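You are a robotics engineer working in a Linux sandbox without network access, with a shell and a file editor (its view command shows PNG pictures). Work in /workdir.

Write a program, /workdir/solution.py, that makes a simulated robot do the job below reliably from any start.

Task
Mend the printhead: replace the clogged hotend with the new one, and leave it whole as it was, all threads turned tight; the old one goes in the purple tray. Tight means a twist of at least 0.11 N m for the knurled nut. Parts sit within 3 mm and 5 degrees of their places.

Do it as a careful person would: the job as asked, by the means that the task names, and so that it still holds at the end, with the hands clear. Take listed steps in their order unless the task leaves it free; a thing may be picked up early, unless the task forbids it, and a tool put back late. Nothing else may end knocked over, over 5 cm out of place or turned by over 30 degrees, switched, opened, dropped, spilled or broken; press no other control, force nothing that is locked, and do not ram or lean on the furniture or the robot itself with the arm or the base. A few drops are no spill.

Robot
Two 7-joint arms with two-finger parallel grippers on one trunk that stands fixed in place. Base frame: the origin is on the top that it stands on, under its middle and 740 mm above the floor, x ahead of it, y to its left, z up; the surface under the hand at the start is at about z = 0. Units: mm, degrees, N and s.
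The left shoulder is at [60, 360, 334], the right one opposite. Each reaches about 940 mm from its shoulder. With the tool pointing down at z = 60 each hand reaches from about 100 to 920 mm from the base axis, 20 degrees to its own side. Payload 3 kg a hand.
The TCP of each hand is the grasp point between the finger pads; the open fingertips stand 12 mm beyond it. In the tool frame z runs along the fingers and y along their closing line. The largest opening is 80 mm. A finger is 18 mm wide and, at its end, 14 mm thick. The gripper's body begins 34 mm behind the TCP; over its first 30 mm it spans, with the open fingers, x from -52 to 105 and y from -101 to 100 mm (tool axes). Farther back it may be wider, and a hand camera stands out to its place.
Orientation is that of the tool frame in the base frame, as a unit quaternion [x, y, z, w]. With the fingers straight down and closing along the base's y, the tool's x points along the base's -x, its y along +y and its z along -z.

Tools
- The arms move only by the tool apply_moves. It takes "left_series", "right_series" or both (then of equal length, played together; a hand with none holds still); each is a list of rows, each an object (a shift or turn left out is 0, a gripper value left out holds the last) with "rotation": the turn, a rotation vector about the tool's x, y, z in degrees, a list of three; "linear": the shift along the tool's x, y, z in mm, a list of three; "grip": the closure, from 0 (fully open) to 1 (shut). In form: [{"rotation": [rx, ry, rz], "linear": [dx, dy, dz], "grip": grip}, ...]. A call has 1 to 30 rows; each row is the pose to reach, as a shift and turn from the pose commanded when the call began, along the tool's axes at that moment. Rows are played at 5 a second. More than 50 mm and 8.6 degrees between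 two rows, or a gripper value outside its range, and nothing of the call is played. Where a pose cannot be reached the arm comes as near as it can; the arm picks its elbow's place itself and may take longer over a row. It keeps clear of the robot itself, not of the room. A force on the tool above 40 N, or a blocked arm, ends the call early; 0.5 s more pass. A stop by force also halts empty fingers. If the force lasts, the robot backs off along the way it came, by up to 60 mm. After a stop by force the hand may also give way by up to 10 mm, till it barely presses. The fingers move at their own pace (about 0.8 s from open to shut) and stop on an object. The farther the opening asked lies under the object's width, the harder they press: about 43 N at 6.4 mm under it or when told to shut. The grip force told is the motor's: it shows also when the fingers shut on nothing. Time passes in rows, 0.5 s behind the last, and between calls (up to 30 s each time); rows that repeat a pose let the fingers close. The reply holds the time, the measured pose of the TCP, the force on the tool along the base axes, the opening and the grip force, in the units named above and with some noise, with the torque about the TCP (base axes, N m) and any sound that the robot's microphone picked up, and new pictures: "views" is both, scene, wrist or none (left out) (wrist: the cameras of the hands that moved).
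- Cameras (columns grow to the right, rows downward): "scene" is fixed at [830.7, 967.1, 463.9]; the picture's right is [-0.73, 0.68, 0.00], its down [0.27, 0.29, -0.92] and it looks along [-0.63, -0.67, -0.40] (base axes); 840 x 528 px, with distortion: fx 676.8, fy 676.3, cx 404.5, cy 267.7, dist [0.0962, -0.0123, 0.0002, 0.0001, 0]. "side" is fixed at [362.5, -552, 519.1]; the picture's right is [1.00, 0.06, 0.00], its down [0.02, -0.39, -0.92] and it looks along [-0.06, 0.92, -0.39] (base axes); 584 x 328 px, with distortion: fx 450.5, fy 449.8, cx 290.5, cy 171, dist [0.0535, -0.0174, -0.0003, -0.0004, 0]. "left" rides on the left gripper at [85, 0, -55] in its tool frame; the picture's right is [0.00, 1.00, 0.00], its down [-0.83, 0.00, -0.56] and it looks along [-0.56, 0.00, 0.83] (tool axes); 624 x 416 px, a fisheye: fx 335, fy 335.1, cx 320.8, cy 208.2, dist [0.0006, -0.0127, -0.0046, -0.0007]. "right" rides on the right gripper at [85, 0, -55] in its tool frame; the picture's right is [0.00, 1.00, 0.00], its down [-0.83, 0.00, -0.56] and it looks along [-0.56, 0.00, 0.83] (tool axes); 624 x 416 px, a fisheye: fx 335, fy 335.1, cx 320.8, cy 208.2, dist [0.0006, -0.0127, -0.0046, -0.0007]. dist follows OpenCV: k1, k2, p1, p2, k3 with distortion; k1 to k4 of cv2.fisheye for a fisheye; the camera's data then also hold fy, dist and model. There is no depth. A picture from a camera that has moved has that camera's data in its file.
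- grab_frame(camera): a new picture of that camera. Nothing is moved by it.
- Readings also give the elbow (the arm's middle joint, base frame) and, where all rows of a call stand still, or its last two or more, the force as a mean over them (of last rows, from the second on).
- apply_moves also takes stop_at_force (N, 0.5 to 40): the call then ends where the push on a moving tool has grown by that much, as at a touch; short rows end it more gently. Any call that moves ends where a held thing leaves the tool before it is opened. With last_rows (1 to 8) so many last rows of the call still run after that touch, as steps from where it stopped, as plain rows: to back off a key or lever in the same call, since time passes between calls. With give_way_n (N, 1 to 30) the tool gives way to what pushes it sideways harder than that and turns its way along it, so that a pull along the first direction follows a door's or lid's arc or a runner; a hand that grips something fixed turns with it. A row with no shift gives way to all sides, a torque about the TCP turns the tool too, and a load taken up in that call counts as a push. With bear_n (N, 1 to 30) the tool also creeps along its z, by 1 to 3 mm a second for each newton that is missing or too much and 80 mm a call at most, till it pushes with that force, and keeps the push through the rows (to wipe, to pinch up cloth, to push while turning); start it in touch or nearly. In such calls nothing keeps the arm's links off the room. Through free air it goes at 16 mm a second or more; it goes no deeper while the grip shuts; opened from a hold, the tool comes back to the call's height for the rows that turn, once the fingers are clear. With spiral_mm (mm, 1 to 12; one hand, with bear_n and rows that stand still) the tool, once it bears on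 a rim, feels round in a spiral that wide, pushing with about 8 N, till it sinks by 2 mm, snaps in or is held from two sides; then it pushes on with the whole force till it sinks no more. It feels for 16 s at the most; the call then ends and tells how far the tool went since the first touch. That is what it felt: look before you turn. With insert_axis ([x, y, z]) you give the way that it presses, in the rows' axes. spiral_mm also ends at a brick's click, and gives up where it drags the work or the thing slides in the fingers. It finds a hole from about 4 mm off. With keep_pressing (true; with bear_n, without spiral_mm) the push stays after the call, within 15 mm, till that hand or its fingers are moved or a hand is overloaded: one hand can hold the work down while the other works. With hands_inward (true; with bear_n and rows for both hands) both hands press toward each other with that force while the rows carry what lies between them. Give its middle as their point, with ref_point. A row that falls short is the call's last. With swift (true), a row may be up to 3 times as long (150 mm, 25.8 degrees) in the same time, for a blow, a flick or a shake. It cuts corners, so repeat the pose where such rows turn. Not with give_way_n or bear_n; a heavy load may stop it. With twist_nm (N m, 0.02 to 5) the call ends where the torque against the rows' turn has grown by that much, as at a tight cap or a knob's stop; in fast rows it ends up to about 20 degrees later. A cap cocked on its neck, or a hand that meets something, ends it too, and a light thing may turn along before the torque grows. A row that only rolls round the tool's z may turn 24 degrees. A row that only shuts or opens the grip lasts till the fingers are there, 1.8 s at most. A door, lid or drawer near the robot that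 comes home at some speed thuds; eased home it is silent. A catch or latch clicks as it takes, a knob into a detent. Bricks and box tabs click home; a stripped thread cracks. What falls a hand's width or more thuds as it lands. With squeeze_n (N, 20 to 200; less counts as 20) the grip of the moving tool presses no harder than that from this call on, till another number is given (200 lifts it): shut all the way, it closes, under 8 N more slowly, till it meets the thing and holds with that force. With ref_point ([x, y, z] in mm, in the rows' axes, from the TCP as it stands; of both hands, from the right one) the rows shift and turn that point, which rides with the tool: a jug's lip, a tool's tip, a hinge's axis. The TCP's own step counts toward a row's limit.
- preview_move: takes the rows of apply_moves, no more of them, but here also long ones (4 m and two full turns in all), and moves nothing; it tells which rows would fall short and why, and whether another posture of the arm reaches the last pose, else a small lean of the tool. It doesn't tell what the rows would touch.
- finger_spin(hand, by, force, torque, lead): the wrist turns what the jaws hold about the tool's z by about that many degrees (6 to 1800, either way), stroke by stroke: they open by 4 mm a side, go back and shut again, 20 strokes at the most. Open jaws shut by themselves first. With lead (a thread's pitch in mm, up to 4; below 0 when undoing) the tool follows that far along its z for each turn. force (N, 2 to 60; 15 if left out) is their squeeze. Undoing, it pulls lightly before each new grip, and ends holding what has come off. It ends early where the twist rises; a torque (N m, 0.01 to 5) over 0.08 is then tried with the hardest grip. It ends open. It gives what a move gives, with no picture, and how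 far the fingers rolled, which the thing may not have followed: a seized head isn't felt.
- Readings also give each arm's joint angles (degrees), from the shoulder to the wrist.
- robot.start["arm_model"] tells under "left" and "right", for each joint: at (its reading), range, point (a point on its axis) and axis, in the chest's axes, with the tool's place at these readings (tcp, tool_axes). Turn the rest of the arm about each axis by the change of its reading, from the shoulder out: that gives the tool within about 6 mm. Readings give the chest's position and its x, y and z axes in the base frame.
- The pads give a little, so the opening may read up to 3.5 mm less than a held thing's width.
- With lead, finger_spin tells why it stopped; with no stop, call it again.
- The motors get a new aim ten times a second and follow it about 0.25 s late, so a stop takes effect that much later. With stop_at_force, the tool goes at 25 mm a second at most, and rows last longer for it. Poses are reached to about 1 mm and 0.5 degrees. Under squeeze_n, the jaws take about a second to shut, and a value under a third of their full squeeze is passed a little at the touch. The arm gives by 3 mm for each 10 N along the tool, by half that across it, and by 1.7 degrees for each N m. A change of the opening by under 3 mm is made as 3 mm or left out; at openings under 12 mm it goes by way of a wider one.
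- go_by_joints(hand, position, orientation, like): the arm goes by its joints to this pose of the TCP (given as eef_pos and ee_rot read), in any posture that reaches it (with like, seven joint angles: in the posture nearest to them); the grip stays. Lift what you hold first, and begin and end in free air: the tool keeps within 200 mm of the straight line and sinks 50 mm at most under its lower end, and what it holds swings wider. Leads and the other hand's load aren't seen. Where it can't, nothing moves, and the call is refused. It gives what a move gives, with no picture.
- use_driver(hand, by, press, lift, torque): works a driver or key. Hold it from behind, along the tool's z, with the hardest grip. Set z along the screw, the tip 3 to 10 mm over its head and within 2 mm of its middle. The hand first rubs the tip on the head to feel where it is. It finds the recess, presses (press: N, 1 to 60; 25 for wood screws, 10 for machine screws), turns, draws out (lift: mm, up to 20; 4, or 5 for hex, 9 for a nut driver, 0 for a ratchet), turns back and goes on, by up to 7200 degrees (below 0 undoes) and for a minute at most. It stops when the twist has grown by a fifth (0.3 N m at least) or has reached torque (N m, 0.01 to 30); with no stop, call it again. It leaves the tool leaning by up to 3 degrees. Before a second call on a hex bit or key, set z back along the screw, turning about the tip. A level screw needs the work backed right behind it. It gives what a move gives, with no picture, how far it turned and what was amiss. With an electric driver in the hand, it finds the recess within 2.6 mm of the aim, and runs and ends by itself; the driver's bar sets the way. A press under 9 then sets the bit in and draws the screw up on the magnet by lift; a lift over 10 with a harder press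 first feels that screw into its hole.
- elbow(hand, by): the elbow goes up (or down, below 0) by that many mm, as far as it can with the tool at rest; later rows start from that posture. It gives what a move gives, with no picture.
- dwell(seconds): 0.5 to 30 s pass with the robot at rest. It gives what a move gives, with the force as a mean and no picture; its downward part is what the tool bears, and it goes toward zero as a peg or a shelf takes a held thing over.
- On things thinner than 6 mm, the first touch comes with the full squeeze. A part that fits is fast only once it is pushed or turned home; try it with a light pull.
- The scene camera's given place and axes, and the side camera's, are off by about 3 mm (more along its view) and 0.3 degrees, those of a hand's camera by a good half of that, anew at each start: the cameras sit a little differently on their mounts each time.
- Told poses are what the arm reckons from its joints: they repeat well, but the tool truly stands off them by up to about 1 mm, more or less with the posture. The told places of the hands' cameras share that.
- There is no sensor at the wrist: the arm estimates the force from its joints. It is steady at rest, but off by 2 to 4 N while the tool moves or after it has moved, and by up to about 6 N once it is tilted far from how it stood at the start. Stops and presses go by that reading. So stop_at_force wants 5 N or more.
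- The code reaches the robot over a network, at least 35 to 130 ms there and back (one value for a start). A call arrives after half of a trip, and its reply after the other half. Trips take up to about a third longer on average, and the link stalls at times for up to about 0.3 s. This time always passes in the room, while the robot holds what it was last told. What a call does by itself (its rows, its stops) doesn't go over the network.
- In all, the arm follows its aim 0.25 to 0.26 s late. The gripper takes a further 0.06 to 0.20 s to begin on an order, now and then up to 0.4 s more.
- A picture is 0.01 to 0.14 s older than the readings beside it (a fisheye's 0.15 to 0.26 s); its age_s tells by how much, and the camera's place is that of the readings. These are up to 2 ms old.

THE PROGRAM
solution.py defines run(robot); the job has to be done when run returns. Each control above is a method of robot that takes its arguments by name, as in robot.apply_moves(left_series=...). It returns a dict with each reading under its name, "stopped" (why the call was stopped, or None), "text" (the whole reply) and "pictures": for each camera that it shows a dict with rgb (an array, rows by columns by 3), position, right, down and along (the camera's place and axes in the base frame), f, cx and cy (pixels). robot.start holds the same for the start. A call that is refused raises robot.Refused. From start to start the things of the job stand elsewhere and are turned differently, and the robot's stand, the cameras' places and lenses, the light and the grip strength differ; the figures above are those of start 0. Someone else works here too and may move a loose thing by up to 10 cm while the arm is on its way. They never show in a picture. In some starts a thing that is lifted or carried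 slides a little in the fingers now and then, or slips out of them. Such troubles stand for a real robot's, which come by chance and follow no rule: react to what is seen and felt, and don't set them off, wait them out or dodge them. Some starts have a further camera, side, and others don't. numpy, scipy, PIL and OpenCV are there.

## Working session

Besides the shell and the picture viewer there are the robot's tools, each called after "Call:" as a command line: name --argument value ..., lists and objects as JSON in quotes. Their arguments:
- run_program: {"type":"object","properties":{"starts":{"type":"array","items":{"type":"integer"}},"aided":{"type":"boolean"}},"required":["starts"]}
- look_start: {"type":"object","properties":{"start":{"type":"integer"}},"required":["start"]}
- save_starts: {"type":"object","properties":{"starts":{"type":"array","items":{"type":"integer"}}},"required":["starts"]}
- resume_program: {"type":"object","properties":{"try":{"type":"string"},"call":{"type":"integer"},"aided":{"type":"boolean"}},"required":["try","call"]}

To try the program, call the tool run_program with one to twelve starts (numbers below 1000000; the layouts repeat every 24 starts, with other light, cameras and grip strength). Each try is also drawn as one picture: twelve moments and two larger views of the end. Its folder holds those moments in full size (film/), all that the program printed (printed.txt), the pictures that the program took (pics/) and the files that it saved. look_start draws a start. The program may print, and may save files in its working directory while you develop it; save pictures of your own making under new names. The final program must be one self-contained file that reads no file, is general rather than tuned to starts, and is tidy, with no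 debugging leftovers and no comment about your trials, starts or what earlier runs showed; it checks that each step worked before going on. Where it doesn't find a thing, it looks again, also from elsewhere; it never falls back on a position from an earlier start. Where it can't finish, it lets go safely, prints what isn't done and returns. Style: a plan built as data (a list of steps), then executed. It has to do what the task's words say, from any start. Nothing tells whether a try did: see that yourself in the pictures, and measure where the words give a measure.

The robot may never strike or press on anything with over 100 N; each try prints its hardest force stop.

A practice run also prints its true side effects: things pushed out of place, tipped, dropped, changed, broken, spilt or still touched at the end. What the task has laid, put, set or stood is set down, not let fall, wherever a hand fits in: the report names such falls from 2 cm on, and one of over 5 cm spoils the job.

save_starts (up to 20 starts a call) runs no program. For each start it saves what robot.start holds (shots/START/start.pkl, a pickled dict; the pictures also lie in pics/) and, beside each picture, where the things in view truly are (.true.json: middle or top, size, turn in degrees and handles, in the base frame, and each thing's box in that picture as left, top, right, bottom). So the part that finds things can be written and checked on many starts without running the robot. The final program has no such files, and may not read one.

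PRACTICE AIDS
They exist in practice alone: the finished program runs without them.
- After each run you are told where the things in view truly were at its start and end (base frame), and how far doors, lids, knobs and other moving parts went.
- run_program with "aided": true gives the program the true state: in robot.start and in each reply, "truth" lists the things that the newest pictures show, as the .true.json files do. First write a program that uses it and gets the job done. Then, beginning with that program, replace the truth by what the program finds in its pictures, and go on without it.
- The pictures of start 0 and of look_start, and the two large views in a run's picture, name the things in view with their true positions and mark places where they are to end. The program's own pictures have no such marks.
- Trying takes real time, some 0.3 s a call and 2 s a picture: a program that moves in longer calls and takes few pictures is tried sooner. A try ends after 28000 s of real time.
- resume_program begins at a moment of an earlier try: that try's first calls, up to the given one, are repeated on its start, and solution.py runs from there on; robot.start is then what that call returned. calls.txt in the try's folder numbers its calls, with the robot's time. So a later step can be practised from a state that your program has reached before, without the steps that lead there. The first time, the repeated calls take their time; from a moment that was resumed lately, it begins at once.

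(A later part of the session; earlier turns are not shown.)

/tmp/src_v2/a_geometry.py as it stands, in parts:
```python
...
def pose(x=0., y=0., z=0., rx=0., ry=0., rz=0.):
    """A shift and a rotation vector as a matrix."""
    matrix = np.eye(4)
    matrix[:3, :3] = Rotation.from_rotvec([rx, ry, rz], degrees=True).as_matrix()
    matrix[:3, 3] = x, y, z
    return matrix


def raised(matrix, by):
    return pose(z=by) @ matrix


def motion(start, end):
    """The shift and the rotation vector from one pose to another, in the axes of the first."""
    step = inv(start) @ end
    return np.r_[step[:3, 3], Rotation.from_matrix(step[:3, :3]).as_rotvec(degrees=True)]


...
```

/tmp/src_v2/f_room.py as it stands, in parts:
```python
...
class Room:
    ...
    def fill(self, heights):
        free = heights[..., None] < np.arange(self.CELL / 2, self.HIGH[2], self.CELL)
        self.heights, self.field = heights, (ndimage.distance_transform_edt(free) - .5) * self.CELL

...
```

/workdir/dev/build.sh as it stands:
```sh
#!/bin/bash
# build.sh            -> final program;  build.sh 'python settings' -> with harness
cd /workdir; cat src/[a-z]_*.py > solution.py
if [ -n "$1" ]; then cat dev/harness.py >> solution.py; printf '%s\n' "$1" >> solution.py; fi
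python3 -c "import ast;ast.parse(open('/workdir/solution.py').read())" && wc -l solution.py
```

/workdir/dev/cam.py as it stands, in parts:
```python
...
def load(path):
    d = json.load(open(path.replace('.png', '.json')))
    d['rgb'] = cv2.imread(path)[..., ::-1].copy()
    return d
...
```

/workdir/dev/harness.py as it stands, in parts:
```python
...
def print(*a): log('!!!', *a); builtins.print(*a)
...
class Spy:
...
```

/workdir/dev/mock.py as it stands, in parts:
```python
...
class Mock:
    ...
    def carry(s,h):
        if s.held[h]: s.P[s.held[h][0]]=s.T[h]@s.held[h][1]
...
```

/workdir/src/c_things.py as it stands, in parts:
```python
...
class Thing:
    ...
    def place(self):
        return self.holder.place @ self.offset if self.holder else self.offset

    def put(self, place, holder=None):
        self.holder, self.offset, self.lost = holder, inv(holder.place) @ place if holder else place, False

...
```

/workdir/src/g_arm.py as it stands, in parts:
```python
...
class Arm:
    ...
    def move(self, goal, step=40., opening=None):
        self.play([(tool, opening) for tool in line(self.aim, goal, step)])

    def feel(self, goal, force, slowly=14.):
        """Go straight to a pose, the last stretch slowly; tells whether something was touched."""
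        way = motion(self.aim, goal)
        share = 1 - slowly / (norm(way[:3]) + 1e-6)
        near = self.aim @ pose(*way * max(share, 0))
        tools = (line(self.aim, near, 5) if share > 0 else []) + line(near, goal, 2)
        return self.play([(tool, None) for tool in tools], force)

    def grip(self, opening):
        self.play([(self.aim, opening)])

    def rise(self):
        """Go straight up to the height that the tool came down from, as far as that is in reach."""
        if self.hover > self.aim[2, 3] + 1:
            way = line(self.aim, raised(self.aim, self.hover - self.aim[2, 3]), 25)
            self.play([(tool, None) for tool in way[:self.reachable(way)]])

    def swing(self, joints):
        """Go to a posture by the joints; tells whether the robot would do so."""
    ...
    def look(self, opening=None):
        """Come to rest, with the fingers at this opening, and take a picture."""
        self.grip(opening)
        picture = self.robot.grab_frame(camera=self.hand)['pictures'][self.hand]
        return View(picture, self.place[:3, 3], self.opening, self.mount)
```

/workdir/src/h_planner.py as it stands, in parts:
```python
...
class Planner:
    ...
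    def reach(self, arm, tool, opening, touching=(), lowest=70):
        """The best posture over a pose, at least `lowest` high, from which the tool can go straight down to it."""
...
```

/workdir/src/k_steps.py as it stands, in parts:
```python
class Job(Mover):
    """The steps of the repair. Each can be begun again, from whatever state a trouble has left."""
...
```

View /tmp/m.png

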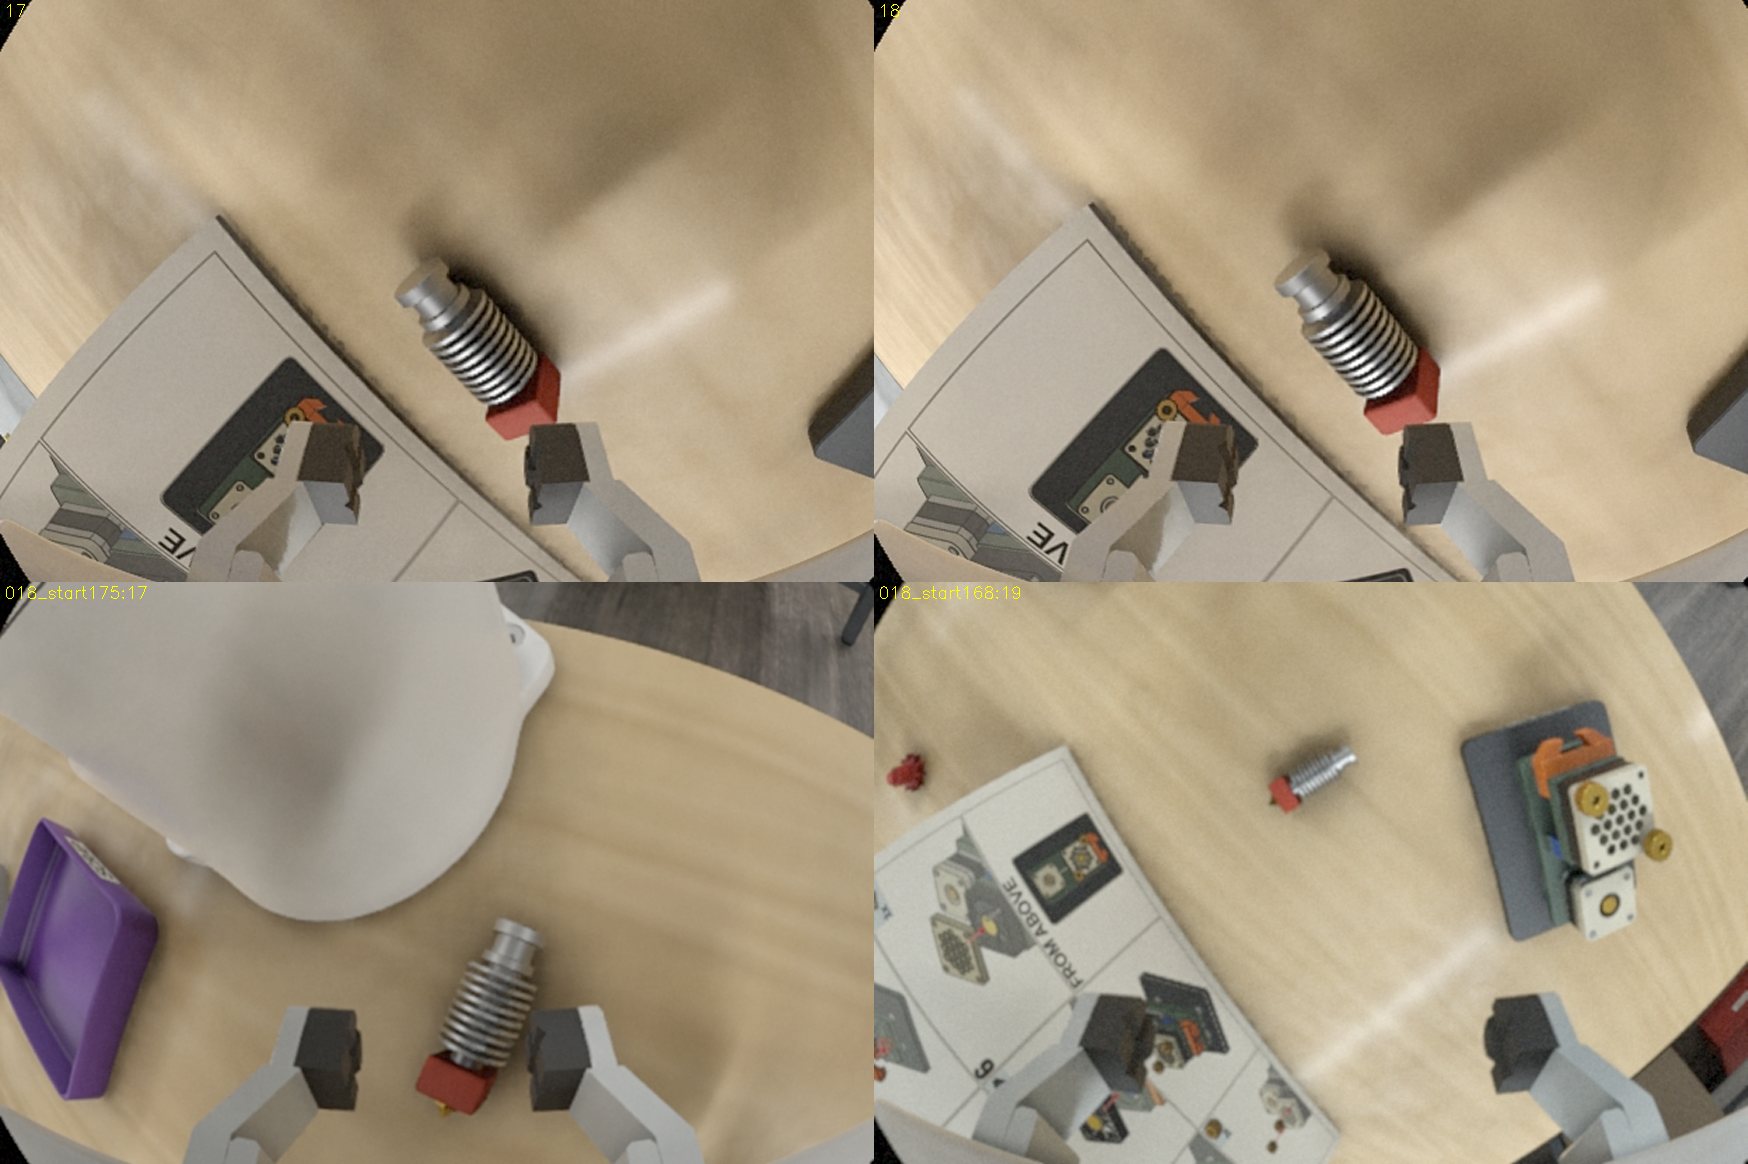

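```bash
cd /workdir; cat > dev/x3.py <<'E'
def run(robot):
    global SPY
    SPY = Spy(robot); job = SPY.job = Job(SPY); arm = job.arms[1]; job.planner.room.fill(0 * job.planner.room.heights)
    def truth():
        v = arm.look(); c = [t for t in SPY.truth if t['name'] == 'new hotend']; return c[0] if c else None
    c = [t for t in robot.start['truth'] if t['name'] == 'new hotend'][0]
    spots = [np.array([500., -190]), np.array([660., -215])]; out = []
    for k in range(14):
        xy, yaw = np.array(c['centre'][:2]), c['yaw'] + (180 if c['tilt'] > 90 else 0)
        P = pose(*xy, rz=yaw) @ pose(0, 3.5)
        opts = [job.planner.reach(arm, P @ pose(0, 0, 14, rz=t - 90) @ pose(ry=180), 34, lowest=150) for t in (0, 180)]
        t = int(opts[1].cost < opts[0].cost); tool = P @ pose(0, 0, 14, rz=180 * t - 90) @ pose(ry=180)
        if opts[t].joints is None: break
        if norm((arm.aim - tool)[:2, 3]) > 10 or norm(motion(arm.aim, tool)[3:]) > 8: arm.rise(); arm.swing(opts[t].joints)
        arm.move(raised(tool, 40), opening=38); c = truth()
        if c is None: break
        if norm(c['centre'][:2] - xy) > 3: out.append('moved%.0f' % norm(c['centre'][:2] - xy)); continue
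        arm.move(tool, 20); arm.grip(18); w0 = arm.opening; before = carry(inv(arm.place), c['centre']); arm.load = job.things['new hotend']; arm.load.put(P, arm)
        try:
            arm.hover = 155; arm.move(raised(tool, 141), 25)
            goal = pose(*spots[k % 2], 14) @ pose(*-tool[:3, 3]) @ tool
            arm.swing(job.planner.reach(arm, goal, 34, lowest=150).joints); arm.move(raised(goal, 30)); c = truth()
            d = carry(inv(arm.place), c['centre']) - before; out.append('.' if norm(d) < 1.5 and c['tilt'] < 3 else 'slid%s t%d w%.1f' % (d.round(1), c['tilt'], arm.opening - w0))
            arm.feel(raised(goal, -.3), 8, 6); arm.load = None; arm.grip(36)
        except Trouble as e:
            arm.load = None; arm.grip(60); z = arm.place[2, 3]; arm.move(raised(arm.aim, 200 - z)); c = truth()
            out.append('DROP z%.0f' % z + (' at %s t%d' % ((c['centre'][:2] - arm.place[:2, 3]).round(), c['tilt']) if c else ' unseen'))
            if c is None: break
        if 20 < c['tilt'] < 160: out.append('rolled')
        c = truth()
        if c is None: break
    print(*out)
E
dev/build.sh "$(cat dev/x3.py)"; python3 -c "
import pickle;s=pickle.load(open('/workdir/runs/018_start187/shot_24.pkl','rb'));print([t for t in s['truth'] if 'new' in t['name']])
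s=pickle.load(open('/workdir/runs/018_start187/shot_23.pkl','rb'));print([t for t in s['truth'] if 'new' in t['name']])"
```

```text
1757 solution.py
[{'name': 'new hotend', 'centre': [253.0, 627.0, 11.0], 'size': [22.0, 63.0, 22.0], 'yaw': -96.0, 'tilt': 99, 'foot_top_z': [-1.0, 24.0]}]
[{'name': 'new hotend', 'centre': [253.0, 627.0, 11.0], 'size': [22.0, 63.0, 22.0], 'yaw': -96.0, 'tilt': 99, 'foot_top_z': [-1.0, 24.0]}]
```

Call:
run_program --starts '[196,220,244,268,292,316,340,364,388,412,436,460]' --aided true

```text
start 196: the program ran to its end; ended at 188 s after 199 calls; force stops 0; side effects: none; picture: runs/019_start196/film.png
truly, at the start (base frame, mm): head carriage middle [551.0, -374.0, 51.0], turned 118.0 degrees; new hotend middle [669.0, -227.0, 11.0], turned -63.0 degrees; neck clamp middle [555.0, -372.0, 52.0], turned 118.0 degrees; cooling duct middle [598.0, -349.0, 52.0], turned 118.0 degrees; fan shroud middle [572.0, -363.0, 64.0], turned 118.0 degrees; head fan middle [572.0, -363.0, 76.0], turned 118.0 degrees; fan grille middle [572.0, -363.0, 88.0], turned 118.0 degrees; knurled nut middle [564.0, -390.0, 98.0], turned 118.0 degrees; knurled nut middle [581.0, -336.0, 98.0], turned 118.0 degrees; clogged hotend middle [576.0, -361.0, 45.0], turned 118.0 degrees; purple tray top [378.0, -81.0, 4.0], turned 132.0 degrees; leaflet middle [360.0, -526.0, 133.0], turned 142.0 degrees; purple tray middle [378.0, -81.0, 14.0], turned 132.0 degrees; sun gear middle [195.0, -293.0, 19.0], turned 131.0 degrees
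truly, at the end (base frame, mm): head carriage middle [551.0, -374.0, 51.0], turned 118.0 degrees; new hotend middle [657.0, -217.0, 11.0], turned -63.0 degrees; neck clamp middle [555.0, -372.0, 52.0], turned 118.0 degrees; cooling duct middle [598.0, -349.0, 52.0], turned 118.0 degrees; fan shroud middle [572.0, -363.0, 64.0], turned 118.0 degrees; head fan middle [572.0, -363.0, 76.0], turned 118.0 degrees; fan grille middle [572.0, -363.0, 88.0], turned 118.0 degrees; knurled nut middle [564.0, -390.0, 98.0], turned 118.0 degrees; knurled nut middle [581.0, -336.0, 98.0], turned 118.0 degrees; clogged hotend middle [576.0, -361.0, 45.0], turned 118.0 degrees; purple tray top [378.0, -81.0, 4.0], turned 132.0 degrees; purple tray middle [378.0, -81.0, 14.0], turned 132.0 degrees; leaflet middle [360.0, -526.0, 133.0], turned 142.0 degrees
slid[ 1.1 -1.3 -0.1] t0 w0.0 slid[ 0.3 -1.7  0.1] t0 w0.0 . . . . . slid[ 1.  -1.1  0.5] t0 w0.0 . . slid[ 0.  -1.6  0.2] t0 w0.0 . . .

start 220: the program crashed; ended at 16 s after 11 calls; force stops 0; side effects: none; picture: runs/019_start220/film.png
truly, at the start (base frame, mm): head carriage middle [551.0, -374.0, 51.0], turned 118.0 degrees; new hotend middle [669.0, -227.0, 11.0], turned -63.0 degrees; neck clamp middle [555.0, -372.0, 52.0], turned 118.0 degrees; cooling duct middle [598.0, -349.0, 52.0], turned 118.0 degrees; fan shroud middle [572.0, -363.0, 64.0], turned 118.0 degrees; head fan middle [572.0, -363.0, 76.0], turned 118.0 degrees; fan grille middle [572.0, -363.0, 88.0], turned 118.0 degrees; knurled nut middle [564.0, -390.0, 98.0], turned 118.0 degrees; knurled nut middle [581.0, -336.0, 98.0], turned 118.0 degrees; clogged hotend middle [576.0, -361.0, 45.0], turned 118.0 degrees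; purple tray top [378.0, -81.0, 4.0], turned 132.0 degrees; leaflet middle [360.0, -526.0, 133.0], turned 142.0 degrees; purple tray middle [378.0, -81.0, 14.0], turned 132.0 degrees; sun gear middle [195.0, -293.0, 19.0], turned 131.0 degrees
truly, at the end (base frame, mm): head carriage middle [551.0, -374.0, 51.0], turned 118.0 degrees; new hotend middle [668.0, -227.0, 11.0], turned -63.0 degrees; neck clamp middle [555.0, -372.0, 52.0], turned 118.0 degrees; cooling duct middle [598.0, -349.0, 52.0], turned 118.0 degrees; fan shroud middle [572.0, -363.0, 64.0], turned 118.0 degrees; head fan middle [572.0, -363.0, 76.0], turned 118.0 degrees; fan grille middle [572.0, -363.0, 88.0], turned 118.0 degrees; knurled nut middle [564.0, -390.0, 98.0], turned 118.0 degrees; knurled nut middle [581.0, -336.0, 98.0], turned 118.0 degrees; clogged hotend middle [576.0, -361.0, 45.0], turned 118.0 degrees; purple tray top [378.0, -81.0, 4.0], turned 132.0 degrees; purple tray middle [378.0, -81.0, 14.0], turned 132.0 degrees; leaflet middle [360.0, -528.0, 133.0], turned 142.0 degrees
Traceback (most recent call last):
  File "solution.py", line 1745, in run
    arm.hover = 155; arm.move(raised(tool, 141), 25)
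                     ~~~~~~~~^^^^^^^^^^^^^^^^^^^^^^^
  File "solution.py", line 767, in move
    self.play([(tool, opening) for tool in line(self.aim, goal, step)])
    ~~~~~~~~~^^^^^^^^^^^^^^^^^^^^^^^^^^^^^^^^^^^^^^^^^^^^^^^^^^^^^^^^^^
  File "solution.py", line 756, in play
    self.check_arrival(reply)
    ~~~~~~~~~~~~~~~~~~^^^^^^^
  File "solution.py", line 764, in check_arrival
    raise Trouble(reply['stopped'] or f'the {self.hand} arm fell short')
<run_path>.Trouble: stopped in row 1 (right hand): the arm was blocked (forearm on something outside); the commanded pose is now the measured one

During handling of the above exception, another exception occurred:

Traceback (most recent call last):
  File "solution.py", line 1751, in run
    arm.load = None; arm.grip(60); z = arm.place[2, 3]; arm.move(raised(arm.aim, 200 - z)); c = truth()
                                                        ~~~~~~~~^^^^^^^^^^^^^^^^^^^^^^^^^^
  File "solution.py", line 767, in move
    self.play([(tool, opening) for tool in line(self.aim, goal, step)])
    ~~~~~~~~~^^^^^^^^^^^^^^^^^^^^^^^^^^^^^^^^^^^^^^^^^^^^^^^^^^^^^^^^^^
  File "solution.py", line 756, in play
    self.check_arrival(reply)
    ~~~~~~~~~~~~~~~~~~^^^^^^^
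  File "solution.py", line 764, in check_arrival
    raise Trouble(reply['stopped'] or f'the {self.hand} arm fell short')
<run_path>.Trouble: stopped in row 1 (right hand): the arm was blocked (forearm on something outside); the commanded pose is now the measured one

start 244: the program crashed; ended at 61 s after 56 calls; force stops 0; side effects: none; picture: runs/019_start244/film.png
truly, at the start (base frame, mm): head carriage middle [551.0, -374.0, 51.0], turned 118.0 degrees; new hotend middle [669.0, -227.0, 11.0], turned -63.0 degrees; neck clamp middle [555.0, -372.0, 52.0], turned 118.0 degrees; cooling duct middle [598.0, -349.0, 52.0], turned 118.0 degrees; fan shroud middle [572.0, -363.0, 64.0], turned 118.0 degrees; head fan middle [572.0, -363.0, 76.0], turned 118.0 degrees; fan grille middle [572.0, -363.0, 88.0], turned 118.0 degrees; knurled nut middle [564.0, -390.0, 98.0], turned 118.0 degrees; knurled nut middle [581.0, -336.0, 98.0], turned 118.0 degrees; clogged hotend middle [576.0, -361.0, 45.0], turned 118.0 degrees; purple tray top [378.0, -81.0, 4.0], turned 132.0 degrees; leaflet middle [360.0, -526.0, 133.0], turned 142.0 degrees; purple tray middle [378.0, -81.0, 14.0], turned 132.0 degrees; leaflet middle [91.0, -793.0, 133.0], turned -45.0 degrees; sun gear middle [195.0, -293.0, 19.0], turned 131.0 degrees
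truly, at the end (base frame, mm): head carriage middle [551.0, -374.0, 51.0], turned 118.0 degrees; new hotend middle [435.0, -1.0, 11.0], turned -155.0 degrees; neck clamp middle [555.0, -372.0, 52.0], turned 118.0 degrees; cooling duct middle [598.0, -349.0, 52.0], turned 118.0 degrees; fan shroud middle [572.0, -363.0, 64.0], turned 118.0 degrees; head fan middle [572.0, -363.0, 76.0], turned 118.0 degrees; fan grille middle [572.0, -363.0, 88.0], turned 118.0 degrees; knurled nut middle [564.0, -390.0, 98.0], turned 118.0 degrees; knurled nut middle [581.0, -336.0, 98.0], turned 118.0 degrees; clogged hotend middle [576.0, -361.0, 45.0], turned 118.0 degrees; purple tray top [377.0, -82.0, 4.0], turned 132.0 degrees; purple tray middle [377.0, -82.0, 14.0], turned 132.0 degrees; leaflet middle [363.0, -525.0, 133.0], turned 141.0 degrees; sun gear middle [195.0, -293.0, 19.0], turned 131.0 degrees
Traceback (most recent call last):
  File "solution.py", line 1747, in run
    arm.swing(job.planner.reach(arm, goal, 34, lowest=150).joints); arm.move(raised(goal, 30)); c = truth()
                                                                    ~~~~~~~~^^^^^^^^^^^^^^^^^^
  File "solution.py", line 767, in move
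    self.play([(tool, opening) for tool in line(self.aim, goal, step)])
    ~~~~~~~~~^^^^^^^^^^^^^^^^^^^^^^^^^^^^^^^^^^^^^^^^^^^^^^^^^^^^^^^^^^
  File "solution.py", line 756, in play
    self.check_arrival(reply)
    ~~~~~~~~~~~~~~~~~~^^^^^^^
  File "solution.py", line 764, in check_arrival
    raise Trouble(reply['stopped'] or f'the {self.hand} arm fell short')
<run_path>.Trouble: the right arm fell short

During handling of the above exception, another exception occurred:

Traceback (most recent call last):
  File "solution.py", line 1751, in run
    arm.load = None; arm.grip(60); z = arm.place[2, 3]; arm.move(raised(arm.aim, 200 - z)); c = truth()
                                                        ~~~~~~~~^^^^^^^^^^^^^^^^^^^^^^^^^^
  File "solution.py", line 767, in move
    self.play([(tool, opening) for tool in line(self.aim, goal, step)])
    ~~~~~~~~~^^^^^^^^^^^^^^^^^^^^^^^^^^^^^^^^^^^^^^^^^^^^^^^^^^^^^^^^^^
  File "solution.py", line 756, in play
    self.check_arrival(reply)
    ~~~~~~~~~~~~~~~~~~^^^^^^^
  File "solution.py", line 764, in check_arrival
    raise Trouble(reply['stopped'] or f'the {self.hand} arm fell short')
<run_path>.Trouble: the right arm fell short

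start 268: the program crashed; ended at 26 s after 25 calls; force stops 0; side effects: none; picture: runs/019_start268/film.png
truly, at the start (base frame, mm): head carriage middle [551.0, -374.0, 51.0], turned 118.0 degrees; new hotend middle [669.0, -227.0, 11.0], turned -63.0 degrees; neck clamp middle [555.0, -372.0, 52.0], turned 118.0 degrees; cooling duct middle [598.0, -349.0, 52.0], turned 118.0 degrees; fan shroud middle [572.0, -363.0, 64.0], turned 118.0 degrees; head fan middle [572.0, -363.0, 76.0], turned 118.0 degrees; fan grille middle [572.0, -363.0, 88.0], turned 118.0 degrees; knurled nut middle [564.0, -390.0, 98.0], turned 118.0 degrees; knurled nut middle [581.0, -336.0, 98.0], turned 118.0 degrees; clogged hotend middle [576.0, -361.0, 45.0], turned 118.0 degrees; purple tray top [378.0, -81.0, 4.0], turned 132.0 degrees; leaflet middle [360.0, -526.0, 133.0], turned 142.0 degrees; purple tray middle [378.0, -81.0, 14.0], turned 132.0 degrees; sun gear middle [195.0, -293.0, 19.0], turned 131.0 degrees
truly, at the end (base frame, mm): head carriage middle [551.0, -374.0, 51.0], turned 118.0 degrees; new hotend middle [422.0, -171.0, 11.0], turned -22.0 degrees; neck clamp middle [555.0, -372.0, 52.0], turned 118.0 degrees; cooling duct middle [598.0, -349.0, 52.0], turned 118.0 degrees; fan shroud middle [572.0, -363.0, 64.0], turned 118.0 degrees; head fan middle [572.0, -363.0, 76.0], turned 118.0 degrees; fan grille middle [572.0, -363.0, 88.0], turned 118.0 degrees; knurled nut middle [564.0, -390.0, 98.0], turned 118.0 degrees; knurled nut middle [581.0, -336.0, 98.0], turned 118.0 degrees; clogged hotend middle [576.0, -361.0, 45.0], turned 118.0 degrees; purple tray top [378.0, -81.0, 4.0], turned 132.0 degrees; purple tray middle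 [378.0, -81.0, 14.0], turned 132.0 degrees; sun gear middle [195.0, -293.0, 19.0], turned 131.0 degrees; leaflet middle [360.0, -526.0, 133.0], turned 142.0 degrees
Traceback (most recent call last):
  File "solution.py", line 1745, in run
    arm.hover = 155; arm.move(raised(tool, 141), 25)
                     ~~~~~~~~^^^^^^^^^^^^^^^^^^^^^^^
  File "solution.py", line 767, in move
    self.play([(tool, opening) for tool in line(self.aim, goal, step)])
    ~~~~~~~~~^^^^^^^^^^^^^^^^^^^^^^^^^^^^^^^^^^^^^^^^^^^^^^^^^^^^^^^^^^
  File "solution.py", line 756, in play
    self.check_arrival(reply)
    ~~~~~~~~~~~~~~~~~~^^^^^^^
  File "solution.py", line 764, in check_arrival
    raise Trouble(reply['stopped'] or f'the {self.hand} arm fell short')
<run_path>.Trouble: the right arm fell short

During handling of the above exception, another exception occurred:

Traceback (most recent call last):
  File "solution.py", line 1751, in run
    arm.load = None; arm.grip(60); z = arm.place[2, 3]; arm.move(raised(arm.aim, 200 - z)); c = truth()
                                                        ~~~~~~~~^^^^^^^^^^^^^^^^^^^^^^^^^^
  File "solution.py", line 767, in move
    self.play([(tool, opening) for tool in line(self.aim, goal, step)])
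    ~~~~~~~~~^^^^^^^^^^^^^^^^^^^^^^^^^^^^^^^^^^^^^^^^^^^^^^^^^^^^^^^^^^
  File "solution.py", line 756, in play
    self.check_arrival(reply)
    ~~~~~~~~~~~~~~~~~~^^^^^^^
  File "solution.py", line 764, in check_arrival
    raise Trouble(reply['stopped'] or f'the {self.hand} arm fell short')
<run_path>.Trouble: the right arm fell short

start 292: the program crashed; ended at 27 s after 25 calls; force stops 0; side effects: none; picture: runs/019_start292/film.png
truly, at the start (base frame, mm): head carriage middle [551.0, -374.0, 51.0], turned 118.0 degrees; new hotend middle [669.0, -227.0, 11.0], turned -63.0 degrees; neck clamp middle [555.0, -372.0, 52.0], turned 118.0 degrees; cooling duct middle [598.0, -349.0, 52.0], turned 118.0 degrees; fan shroud middle [572.0, -363.0, 64.0], turned 118.0 degrees; head fan middle [572.0, -363.0, 76.0], turned 118.0 degrees; fan grille middle [572.0, -363.0, 88.0], turned 118.0 degrees; knurled nut middle [564.0, -390.0, 98.0], turned 118.0 degrees; knurled nut middle [581.0, -336.0, 98.0], turned 118.0 degrees; clogged hotend middle [576.0, -361.0, 45.0], turned 118.0 degrees; purple tray top [378.0, -81.0, 4.0], turned 132.0 degrees; leaflet middle [360.0, -526.0, 133.0], turned 142.0 degrees; purple tray middle [378.0, -81.0, 14.0], turned 132.0 degrees; sun gear middle [195.0, -293.0, 19.0], turned 131.0 degrees
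truly, at the end (base frame, mm): head carriage middle [551.0, -374.0, 51.0], turned 118.0 degrees; new hotend middle [479.0, -253.0, 11.0], turned -99.0 degrees; neck clamp middle [555.0, -372.0, 52.0], turned 118.0 degrees; cooling duct middle [598.0, -349.0, 52.0], turned 118.0 degrees; fan shroud middle [572.0, -363.0, 64.0], turned 118.0 degrees; head fan middle [572.0, -363.0, 76.0], turned 118.0 degrees; fan grille middle [572.0, -363.0, 88.0], turned 118.0 degrees; knurled nut middle [564.0, -390.0, 98.0], turned 118.0 degrees; knurled nut middle [581.0, -336.0, 98.0], turned 118.0 degrees; clogged hotend middle [576.0, -361.0, 45.0], turned 118.0 degrees; purple tray top [378.0, -81.0, 4.0], turned 132.0 degrees; purple tray middle [378.0, -81.0, 14.0], turned 132.0 degrees; sun gear middle [195.0, -293.0, 19.0], turned 131.0 degrees; leaflet middle [360.0, -526.0, 133.0], turned 142.0 degrees
Traceback (most recent call last):
  File "solution.py", line 1745, in run
    arm.hover = 155; arm.move(raised(tool, 141), 25)
                     ~~~~~~~~^^^^^^^^^^^^^^^^^^^^^^^
  File "solution.py", line 767, in move
    self.play([(tool, opening) for tool in line(self.aim, goal, step)])
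    ~~~~~~~~~^^^^^^^^^^^^^^^^^^^^^^^^^^^^^^^^^^^^^^^^^^^^^^^^^^^^^^^^^^
  File "solution.py", line 756, in play
    self.check_arrival(reply)
    ~~~~~~~~~~~~~~~~~~^^^^^^^
  File "solution.py", line 764, in check_arrival
    raise Trouble(reply['stopped'] or f'the {self.hand} arm fell short')
<run_path>.Trouble: the right arm fell short

During handling of the above exception, another exception occurred:

Traceback (most recent call last):
  File "solution.py", line 1751, in run
    arm.load = None; arm.grip(60); z = arm.place[2, 3]; arm.move(raised(arm.aim, 200 - z)); c = truth()
                                                        ~~~~~~~~^^^^^^^^^^^^^^^^^^^^^^^^^^
  File "solution.py", line 767, in move
    self.play([(tool, opening) for tool in line(self.aim, goal, step)])
    ~~~~~~~~~^^^^^^^^^^^^^^^^^^^^^^^^^^^^^^^^^^^^^^^^^^^^^^^^^^^^^^^^^^
  File "solution.py", line 756, in play
    self.check_arrival(reply)
    ~~~~~~~~~~~~~~~~~~^^^^^^^
  File "solution.py", line 764, in check_arrival
    raise Trouble(reply['stopped'] or f'the {self.hand} arm fell short')
<run_path>.Trouble: the right arm fell short

start 316: the program crashed; ended at 16 s after 13 calls; force stops 0; side effects: none; picture: runs/019_start316/film.png
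truly, at the start (base frame, mm): head carriage middle [551.0, -374.0, 51.0], turned 118.0 degrees; new hotend middle [669.0, -227.0, 11.0], turned -63.0 degrees; neck clamp middle [555.0, -372.0, 52.0], turned 118.0 degrees; cooling duct middle [598.0, -349.0, 52.0], turned 118.0 degrees; fan shroud middle [572.0, -363.0, 64.0], turned 118.0 degrees; head fan middle [572.0, -363.0, 76.0], turned 118.0 degrees; fan grille middle [572.0, -363.0, 88.0], turned 118.0 degrees; knurled nut middle [564.0, -390.0, 98.0], turned 118.0 degrees; knurled nut middle [581.0, -336.0, 98.0], turned 118.0 degrees; clogged hotend middle [576.0, -361.0, 45.0], turned 118.0 degrees; purple tray top [378.0, -81.0, 4.0], turned 132.0 degrees; leaflet middle [360.0, -526.0, 133.0], turned 142.0 degrees; purple tray middle [378.0, -81.0, 14.0], turned 132.0 degrees
truly, at the end (base frame, mm): head carriage middle [551.0, -374.0, 51.0], turned 118.0 degrees; new hotend middle [574.0, -153.0, 11.0], turned -58.0 degrees; neck clamp middle [555.0, -372.0, 52.0], turned 118.0 degrees; cooling duct middle [598.0, -349.0, 52.0], turned 118.0 degrees; fan shroud middle [572.0, -363.0, 64.0], turned 118.0 degrees; head fan middle [572.0, -363.0, 76.0], turned 118.0 degrees; fan grille middle [572.0, -363.0, 88.0], turned 118.0 degrees; knurled nut middle [564.0, -390.0, 98.0], turned 118.0 degrees; knurled nut middle [581.0, -336.0, 98.0], turned 118.0 degrees; clogged hotend middle [576.0, -361.0, 45.0], turned 118.0 degrees; purple tray top [378.0, -81.0, 4.0], turned 132.0 degrees; purple tray middle [378.0, -81.0, 14.0], turned 132.0 degrees; leaflet middle [360.0, -526.0, 133.0], turned 142.0 degrees; sun gear middle [195.0, -293.0, 19.0], turned 131.0 degrees
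Traceback (most recent call last):
  File "solution.py", line 1747, in run
    arm.swing(job.planner.reach(arm, goal, 34, lowest=150).joints); arm.move(raised(goal, 30)); c = truth()
                                                                    ~~~~~~~~^^^^^^^^^^^^^^^^^^
  File "solution.py", line 767, in move
    self.play([(tool, opening) for tool in line(self.aim, goal, step)])
    ~~~~~~~~~^^^^^^^^^^^^^^^^^^^^^^^^^^^^^^^^^^^^^^^^^^^^^^^^^^^^^^^^^^
  File "solution.py", line 756, in play
    self.check_arrival(reply)
    ~~~~~~~~~~~~~~~~~~^^^^^^^
  File "solution.py", line 764, in check_arrival
    raise Trouble(reply['stopped'] or f'the {self.hand} arm fell short')
<run_path>.Trouble: the right arm fell short

During handling of the above exception, another exception occurred:

Traceback (most recent call last):
  File "solution.py", line 1751, in run
    arm.load = None; arm.grip(60); z = arm.place[2, 3]; arm.move(raised(arm.aim, 200 - z)); c = truth()
                                                        ~~~~~~~~^^^^^^^^^^^^^^^^^^^^^^^^^^
  File "solution.py", line 767, in move
    self.play([(tool, opening) for tool in line(self.aim, goal, step)])
    ~~~~~~~~~^^^^^^^^^^^^^^^^^^^^^^^^^^^^^^^^^^^^^^^^^^^^^^^^^^^^^^^^^^
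  File "solution.py", line 756, in play
    self.check_arrival(reply)
    ~~~~~~~~~~~~~~~~~~^^^^^^^
  File "solution.py", line 764, in check_arrival
    raise Trouble(reply['stopped'] or f'the {self.hand} arm fell short')
<run_path>.Trouble: the right arm fell short

start 340: the program crashed; ended at 15 s after 11 calls; force stops 0; side effects: none; picture: runs/019_start340/film.png
truly, at the start (base frame, mm): head carriage middle [551.0, -374.0, 51.0], turned 118.0 degrees; new hotend middle [669.0, -227.0, 11.0], turned -63.0 degrees; neck clamp middle [555.0, -372.0, 52.0], turned 118.0 degrees; cooling duct middle [598.0, -349.0, 52.0], turned 118.0 degrees; fan shroud middle [572.0, -363.0, 64.0], turned 118.0 degrees; head fan middle [572.0, -363.0, 76.0], turned 118.0 degrees; fan grille middle [572.0, -363.0, 88.0], turned 118.0 degrees; knurled nut middle [564.0, -390.0, 98.0], turned 118.0 degrees; knurled nut middle [581.0, -336.0, 98.0], turned 118.0 degrees; clogged hotend middle [576.0, -361.0, 45.0], turned 118.0 degrees; purple tray top [378.0, -81.0, 4.0], turned 132.0 degrees; leaflet middle [360.0, -526.0, 133.0], turned 142.0 degrees; purple tray middle [378.0, -81.0, 14.0], turned 132.0 degrees
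truly, at the end (base frame, mm): head carriage middle [551.0, -374.0, 51.0], turned 118.0 degrees; new hotend middle [669.0, -227.0, 11.0], turned -63.0 degrees; neck clamp middle [555.0, -372.0, 52.0], turned 118.0 degrees; cooling duct middle [598.0, -349.0, 52.0], turned 118.0 degrees; fan shroud middle [572.0, -363.0, 64.0], turned 118.0 degrees; head fan middle [572.0, -363.0, 76.0], turned 118.0 degrees; fan grille middle [572.0, -363.0, 88.0], turned 118.0 degrees; knurled nut middle [564.0, -390.0, 98.0], turned 118.0 degrees; knurled nut middle [581.0, -336.0, 98.0], turned 118.0 degrees; clogged hotend middle [576.0, -361.0, 45.0], turned 118.0 degrees; purple tray top [378.0, -81.0, 4.0], turned 132.0 degrees; purple tray middle [378.0, -81.0, 14.0], turned 132.0 degrees; leaflet middle [360.0, -527.0, 133.0], turned 142.0 degrees
Traceback (most recent call last):
  File "solution.py", line 1745, in run
    arm.hover = 155; arm.move(raised(tool, 141), 25)
                     ~~~~~~~~^^^^^^^^^^^^^^^^^^^^^^^
  File "solution.py", line 767, in move
    self.play([(tool, opening) for tool in line(self.aim, goal, step)])
    ~~~~~~~~~^^^^^^^^^^^^^^^^^^^^^^^^^^^^^^^^^^^^^^^^^^^^^^^^^^^^^^^^^^
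  File "solution.py", line 756, in play
    self.check_arrival(reply)
    ~~~~~~~~~~~~~~~~~~^^^^^^^
  File "solution.py", line 764, in check_arrival
    raise Trouble(reply['stopped'] or f'the {self.hand} arm fell short')
<run_path>.Trouble: stopped in row 1 (right hand): the arm was blocked (forearm on something outside); the commanded pose is now the measured one

During handling of the above exception, another exception occurred:

Traceback (most recent call last):
  File "solution.py", line 1751, in run
    arm.load = None; arm.grip(60); z = arm.place[2, 3]; arm.move(raised(arm.aim, 200 - z)); c = truth()
                                                        ~~~~~~~~^^^^^^^^^^^^^^^^^^^^^^^^^^
  File "solution.py", line 767, in move
    self.play([(tool, opening) for tool in line(self.aim, goal, step)])
    ~~~~~~~~~^^^^^^^^^^^^^^^^^^^^^^^^^^^^^^^^^^^^^^^^^^^^^^^^^^^^^^^^^^
  File "solution.py", line 756, in play
    self.check_arrival(reply)
    ~~~~~~~~~~~~~~~~~~^^^^^^^
  File "solution.py", line 764, in check_arrival
    raise Trouble(reply['stopped'] or f'the {self.hand} arm fell short')
<run_path>.Trouble: the right arm fell short

start 364: the program ran to its end; ended at 200 s after 199 calls; force stops 0; side effects: none; picture: runs/019_start364/film.png
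truly, at the start (base frame, mm): head carriage middle [551.0, -374.0, 51.0], turned 118.0 degrees; new hotend middle [669.0, -227.0, 11.0], turned -63.0 degrees; neck clamp middle [555.0, -372.0, 52.0], turned 118.0 degrees; cooling duct middle [598.0, -349.0, 52.0], turned 118.0 degrees; fan shroud middle [572.0, -363.0, 64.0], turned 118.0 degrees; head fan middle [572.0, -363.0, 76.0], turned 118.0 degrees; fan grille middle [572.0, -363.0, 88.0], turned 118.0 degrees; knurled nut middle [564.0, -390.0, 98.0], turned 118.0 degrees; knurled nut middle [581.0, -336.0, 98.0], turned 118.0 degrees; clogged hotend middle [576.0, -361.0, 45.0], turned 118.0 degrees; purple tray top [378.0, -81.0, 4.0], turned 132.0 degrees; leaflet middle [360.0, -526.0, 133.0], turned 142.0 degrees; purple tray middle [378.0, -81.0, 14.0], turned 132.0 degrees; sun gear middle [195.0, -293.0, 19.0], turned 131.0 degrees
truly, at the end (base frame, mm): head carriage middle [551.0, -374.0, 51.0], turned 118.0 degrees; new hotend middle [657.0, -217.0, 11.0], turned -61.0 degrees; neck clamp middle [555.0, -372.0, 52.0], turned 118.0 degrees; cooling duct middle [598.0, -349.0, 52.0], turned 118.0 degrees; fan shroud middle [572.0, -363.0, 64.0], turned 118.0 degrees; head fan middle [572.0, -363.0, 76.0], turned 118.0 degrees; fan grille middle [572.0, -363.0, 88.0], turned 118.0 degrees; knurled nut middle [564.0, -390.0, 98.0], turned 118.0 degrees; knurled nut middle [581.0, -336.0, 98.0], turned 118.0 degrees; clogged hotend middle [576.0, -361.0, 45.0], turned 118.0 degrees; purple tray top [378.0, -81.0, 4.0], turned 132.0 degrees; purple tray middle [378.0, -81.0, 14.0], turned 132.0 degrees; leaflet middle [360.0, -526.0, 133.0], turned 142.0 degrees
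. . . . . slid[ 0.2 -0.7  1.1] t5 w-0.3 . slid[-0.2 -0.5  0.9] t4 w-0.3 . . . . . .

start 388: the program ran to its end; ended at 201 s after 197 calls; force stops 0; side effects: none; picture: runs/019_start388/film.png
truly, at the start (base frame, mm): head carriage middle [551.0, -374.0, 51.0], turned 118.0 degrees; new hotend middle [669.0, -227.0, 11.0], turned -63.0 degrees; neck clamp middle [555.0, -372.0, 52.0], turned 118.0 degrees; cooling duct middle [598.0, -349.0, 52.0], turned 118.0 degrees; fan shroud middle [572.0, -363.0, 64.0], turned 118.0 degrees; head fan middle [572.0, -363.0, 76.0], turned 118.0 degrees; fan grille middle [572.0, -363.0, 88.0], turned 118.0 degrees; knurled nut middle [564.0, -390.0, 98.0], turned 118.0 degrees; knurled nut middle [581.0, -336.0, 98.0], turned 118.0 degrees; clogged hotend middle [576.0, -361.0, 45.0], turned 118.0 degrees; purple tray top [378.0, -81.0, 4.0], turned 132.0 degrees; leaflet middle [360.0, -526.0, 133.0], turned 142.0 degrees; sun gear middle [195.0, -293.0, 19.0], turned 131.0 degrees; purple tray middle [378.0, -81.0, 14.0], turned 132.0 degrees
truly, at the end (base frame, mm): head carriage middle [551.0, -374.0, 51.0], turned 118.0 degrees; new hotend middle [659.0, -219.0, 11.0], turned -8.0 degrees; neck clamp middle [555.0, -372.0, 52.0], turned 118.0 degrees; cooling duct middle [598.0, -349.0, 52.0], turned 118.0 degrees; fan shroud middle [572.0, -363.0, 64.0], turned 118.0 degrees; head fan middle [572.0, -363.0, 76.0], turned 118.0 degrees; fan grille middle [572.0, -363.0, 88.0], turned 118.0 degrees; knurled nut middle [564.0, -390.0, 98.0], turned 118.0 degrees; knurled nut middle [581.0, -336.0, 98.0], turned 118.0 degrees; clogged hotend middle [576.0, -361.0, 45.0], turned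 118.0 degrees; purple tray top [378.0, -81.0, 4.0], turned 132.0 degrees; purple tray middle [378.0, -81.0, 14.0], turned 132.0 degrees; leaflet middle [360.0, -526.0, 133.0], turned 142.0 degrees
. . DROP z155 at [-63.  45.] t0 . . . . DROP z93 at [22.  4.] t0 . . . . . .

start 412: the program crashed; ended at 25 s after 25 calls; force stops 0; side effects: none; picture: runs/019_start412/film.png
truly, at the start (base frame, mm): head carriage middle [551.0, -374.0, 51.0], turned 118.0 degrees; new hotend middle [669.0, -227.0, 11.0], turned -63.0 degrees; neck clamp middle [555.0, -372.0, 52.0], turned 118.0 degrees; cooling duct middle [598.0, -349.0, 52.0], turned 118.0 degrees; fan shroud middle [572.0, -363.0, 64.0], turned 118.0 degrees; head fan middle [572.0, -363.0, 76.0], turned 118.0 degrees; fan grille middle [572.0, -363.0, 88.0], turned 118.0 degrees; knurled nut middle [564.0, -390.0, 98.0], turned 118.0 degrees; knurled nut middle [581.0, -336.0, 98.0], turned 118.0 degrees; clogged hotend middle [576.0, -361.0, 45.0], turned 118.0 degrees; purple tray top [378.0, -81.0, 4.0], turned 132.0 degrees; leaflet middle [360.0, -526.0, 133.0], turned 142.0 degrees; purple tray middle [378.0, -81.0, 14.0], turned 132.0 degrees; sun gear middle [195.0, -293.0, 19.0], turned 131.0 degrees
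truly, at the end (base frame, mm): head carriage middle [551.0, -374.0, 51.0], turned 118.0 degrees; new hotend middle [491.0, -197.0, 11.0], turned -65.0 degrees; neck clamp middle [555.0, -372.0, 52.0], turned 118.0 degrees; cooling duct middle [598.0, -349.0, 52.0], turned 118.0 degrees; fan shroud middle [572.0, -363.0, 64.0], turned 118.0 degrees; head fan middle [572.0, -363.0, 76.0], turned 118.0 degrees; fan grille middle [572.0, -363.0, 88.0], turned 118.0 degrees; knurled nut middle [564.0, -390.0, 98.0], turned 118.0 degrees; knurled nut middle [581.0, -336.0, 98.0], turned 118.0 degrees; clogged hotend middle [576.0, -361.0, 45.0], turned 118.0 degrees; purple tray top [378.0, -81.0, 4.0], turned 132.0 degrees; purple tray middle [378.0, -81.0, 14.0], turned 132.0 degrees; sun gear middle [195.0, -293.0, 19.0], turned 131.0 degrees; leaflet middle [360.0, -526.0, 133.0], turned 142.0 degrees
Traceback (most recent call last):
  File "solution.py", line 1745, in run
    arm.hover = 155; arm.move(raised(tool, 141), 25)
                     ~~~~~~~~^^^^^^^^^^^^^^^^^^^^^^^
  File "solution.py", line 767, in move
    self.play([(tool, opening) for tool in line(self.aim, goal, step)])
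    ~~~~~~~~~^^^^^^^^^^^^^^^^^^^^^^^^^^^^^^^^^^^^^^^^^^^^^^^^^^^^^^^^^^
  File "solution.py", line 756, in play
    self.check_arrival(reply)
    ~~~~~~~~~~~~~~~~~~^^^^^^^
  File "solution.py", line 764, in check_arrival
    raise Trouble(reply['stopped'] or f'the {self.hand} arm fell short')
<run_path>.Trouble: the right arm fell short

During handling of the above exception, another exception occurred:

Traceback (most recent call last):
  File "solution.py", line 1751, in run
    arm.load = None; arm.grip(60); z = arm.place[2, 3]; arm.move(raised(arm.aim, 200 - z)); c = truth()
                                                        ~~~~~~~~^^^^^^^^^^^^^^^^^^^^^^^^^^
  File "solution.py", line 767, in move
    self.play([(tool, opening) for tool in line(self.aim, goal, step)])
    ~~~~~~~~~^^^^^^^^^^^^^^^^^^^^^^^^^^^^^^^^^^^^^^^^^^^^^^^^^^^^^^^^^^
  File "solution.py", line 756, in play
    self.check_arrival(reply)
    ~~~~~~~~~~~~~~~~~~^^^^^^^
  File "solution.py", line 764, in check_arrival
    raise Trouble(reply['stopped'] or f'the {self.hand} arm fell short')
<run_path>.Trouble: the right arm fell short

start 436: the program ran to its end; ended at 193 s after 199 calls; force stops 0; side effects: none; picture: runs/019_start436/film.png
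truly, at the start (base frame, mm): head carriage middle [551.0, -374.0, 51.0], turned 118.0 degrees; new hotend middle [669.0, -227.0, 11.0], turned -63.0 degrees; neck clamp middle [555.0, -372.0, 52.0], turned 118.0 degrees; cooling duct middle [598.0, -349.0, 52.0], turned 118.0 degrees; fan shroud middle [572.0, -363.0, 64.0], turned 118.0 degrees; head fan middle [572.0, -363.0, 76.0], turned 118.0 degrees; fan grille middle [572.0, -363.0, 88.0], turned 118.0 degrees; knurled nut middle [564.0, -390.0, 98.0], turned 118.0 degrees; knurled nut middle [581.0, -336.0, 98.0], turned 118.0 degrees; clogged hotend middle [576.0, -361.0, 45.0], turned 118.0 degrees; purple tray top [378.0, -81.0, 4.0], turned 132.0 degrees; leaflet middle [360.0, -526.0, 133.0], turned 142.0 degrees; purple tray middle [378.0, -81.0, 14.0], turned 132.0 degrees
truly, at the end (base frame, mm): head carriage middle [551.0, -374.0, 51.0], turned 118.0 degrees; new hotend middle [657.0, -217.0, 11.0], turned -64.0 degrees; neck clamp middle [555.0, -372.0, 52.0], turned 118.0 degrees; cooling duct middle [598.0, -349.0, 52.0], turned 118.0 degrees; fan shroud middle [572.0, -363.0, 64.0], turned 118.0 degrees; head fan middle [572.0, -363.0, 76.0], turned 118.0 degrees; fan grille middle [572.0, -363.0, 88.0], turned 118.0 degrees; knurled nut middle [564.0, -390.0, 98.0], turned 118.0 degrees; knurled nut middle [581.0, -336.0, 98.0], turned 118.0 degrees; clogged hotend middle [576.0, -361.0, 45.0], turned 118.0 degrees; purple tray top [378.0, -81.0, 4.0], turned 132.0 degrees; purple tray middle [378.0, -81.0, 14.0], turned 132.0 degrees; leaflet middle [360.0, -526.0, 133.0], turned 142.0 degrees
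. . . . . . . . . . . . . .

start 460: the program crashed; ended at 30 s after 27 calls; force stops 0; side effects: none; picture: runs/019_start460/film.png
truly, at the start (base frame, mm): head carriage middle [551.0, -374.0, 51.0], turned 118.0 degrees; new hotend middle [669.0, -227.0, 11.0], turned -63.0 degrees; neck clamp middle [555.0, -372.0, 52.0], turned 118.0 degrees; cooling duct middle [598.0, -349.0, 52.0], turned 118.0 degrees; fan shroud middle [572.0, -363.0, 64.0], turned 118.0 degrees; head fan middle [572.0, -363.0, 76.0], turned 118.0 degrees; fan grille middle [572.0, -363.0, 88.0], turned 118.0 degrees; knurled nut middle [564.0, -390.0, 98.0], turned 118.0 degrees; knurled nut middle [581.0, -336.0, 98.0], turned 118.0 degrees; clogged hotend middle [576.0, -361.0, 45.0], turned 118.0 degrees; purple tray top [378.0, -81.0, 4.0], turned 132.0 degrees; leaflet middle [360.0, -526.0, 133.0], turned 142.0 degrees; purple tray middle [378.0, -81.0, 14.0], turned 132.0 degrees
truly, at the end (base frame, mm): head carriage middle [551.0, -374.0, 51.0], turned 118.0 degrees; new hotend middle [600.0, -183.0, 11.0], turned 91.0 degrees; neck clamp middle [555.0, -372.0, 52.0], turned 118.0 degrees; cooling duct middle [598.0, -349.0, 52.0], turned 118.0 degrees; fan shroud middle [572.0, -363.0, 64.0], turned 118.0 degrees; head fan middle [572.0, -363.0, 76.0], turned 118.0 degrees; fan grille middle [572.0, -363.0, 88.0], turned 118.0 degrees; knurled nut middle [564.0, -390.0, 98.0], turned 118.0 degrees; knurled nut middle [581.0, -336.0, 98.0], turned 118.0 degrees; clogged hotend middle [576.0, -361.0, 45.0], turned 118.0 degrees; purple tray top [378.0, -81.0, 4.0], turned 132.0 degrees; purple tray middle [378.0, -81.0, 14.0], turned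 132.0 degrees; sun gear middle [195.0, -293.0, 19.0], turned 131.0 degrees; leaflet middle [360.0, -526.0, 133.0], turned 142.0 degrees
Traceback (most recent call last):
  File "solution.py", line 1747, in run
    arm.swing(job.planner.reach(arm, goal, 34, lowest=150).joints); arm.move(raised(goal, 30)); c = truth()
                                                                    ~~~~~~~~^^^^^^^^^^^^^^^^^^
  File "solution.py", line 767, in move
    self.play([(tool, opening) for tool in line(self.aim, goal, step)])
    ~~~~~~~~~^^^^^^^^^^^^^^^^^^^^^^^^^^^^^^^^^^^^^^^^^^^^^^^^^^^^^^^^^^
  File "solution.py", line 756, in play
    self.check_arrival(reply)
    ~~~~~~~~~~~~~~~~~~^^^^^^^
  File "solution.py", line 764, in check_arrival
    raise Trouble(reply['stopped'] or f'the {self.hand} arm fell short')
<run_path>.Trouble: the right arm fell short

During handling of the above exception, another exception occurred:

Traceback (most recent call last):
  File "solution.py", line 1751, in run
    arm.load = None; arm.grip(60); z = arm.place[2, 3]; arm.move(raised(arm.aim, 200 - z)); c = truth()
                                                        ~~~~~~~~^^^^^^^^^^^^^^^^^^^^^^^^^^
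  File "solution.py", line 767, in move
    self.play([(tool, opening) for tool in line(self.aim, goal, step)])
    ~~~~~~~~~^^^^^^^^^^^^^^^^^^^^^^^^^^^^^^^^^^^^^^^^^^^^^^^^^^^^^^^^^^
  File "solution.py", line 756, in play
    self.check_arrival(reply)
    ~~~~~~~~~~~~~~~~~~^^^^^^^
  File "solution.py", line 764, in check_arrival
    raise Trouble(reply['stopped'] or f'the {self.hand} arm fell short')
<run_path>.Trouble: the right arm fell short
```

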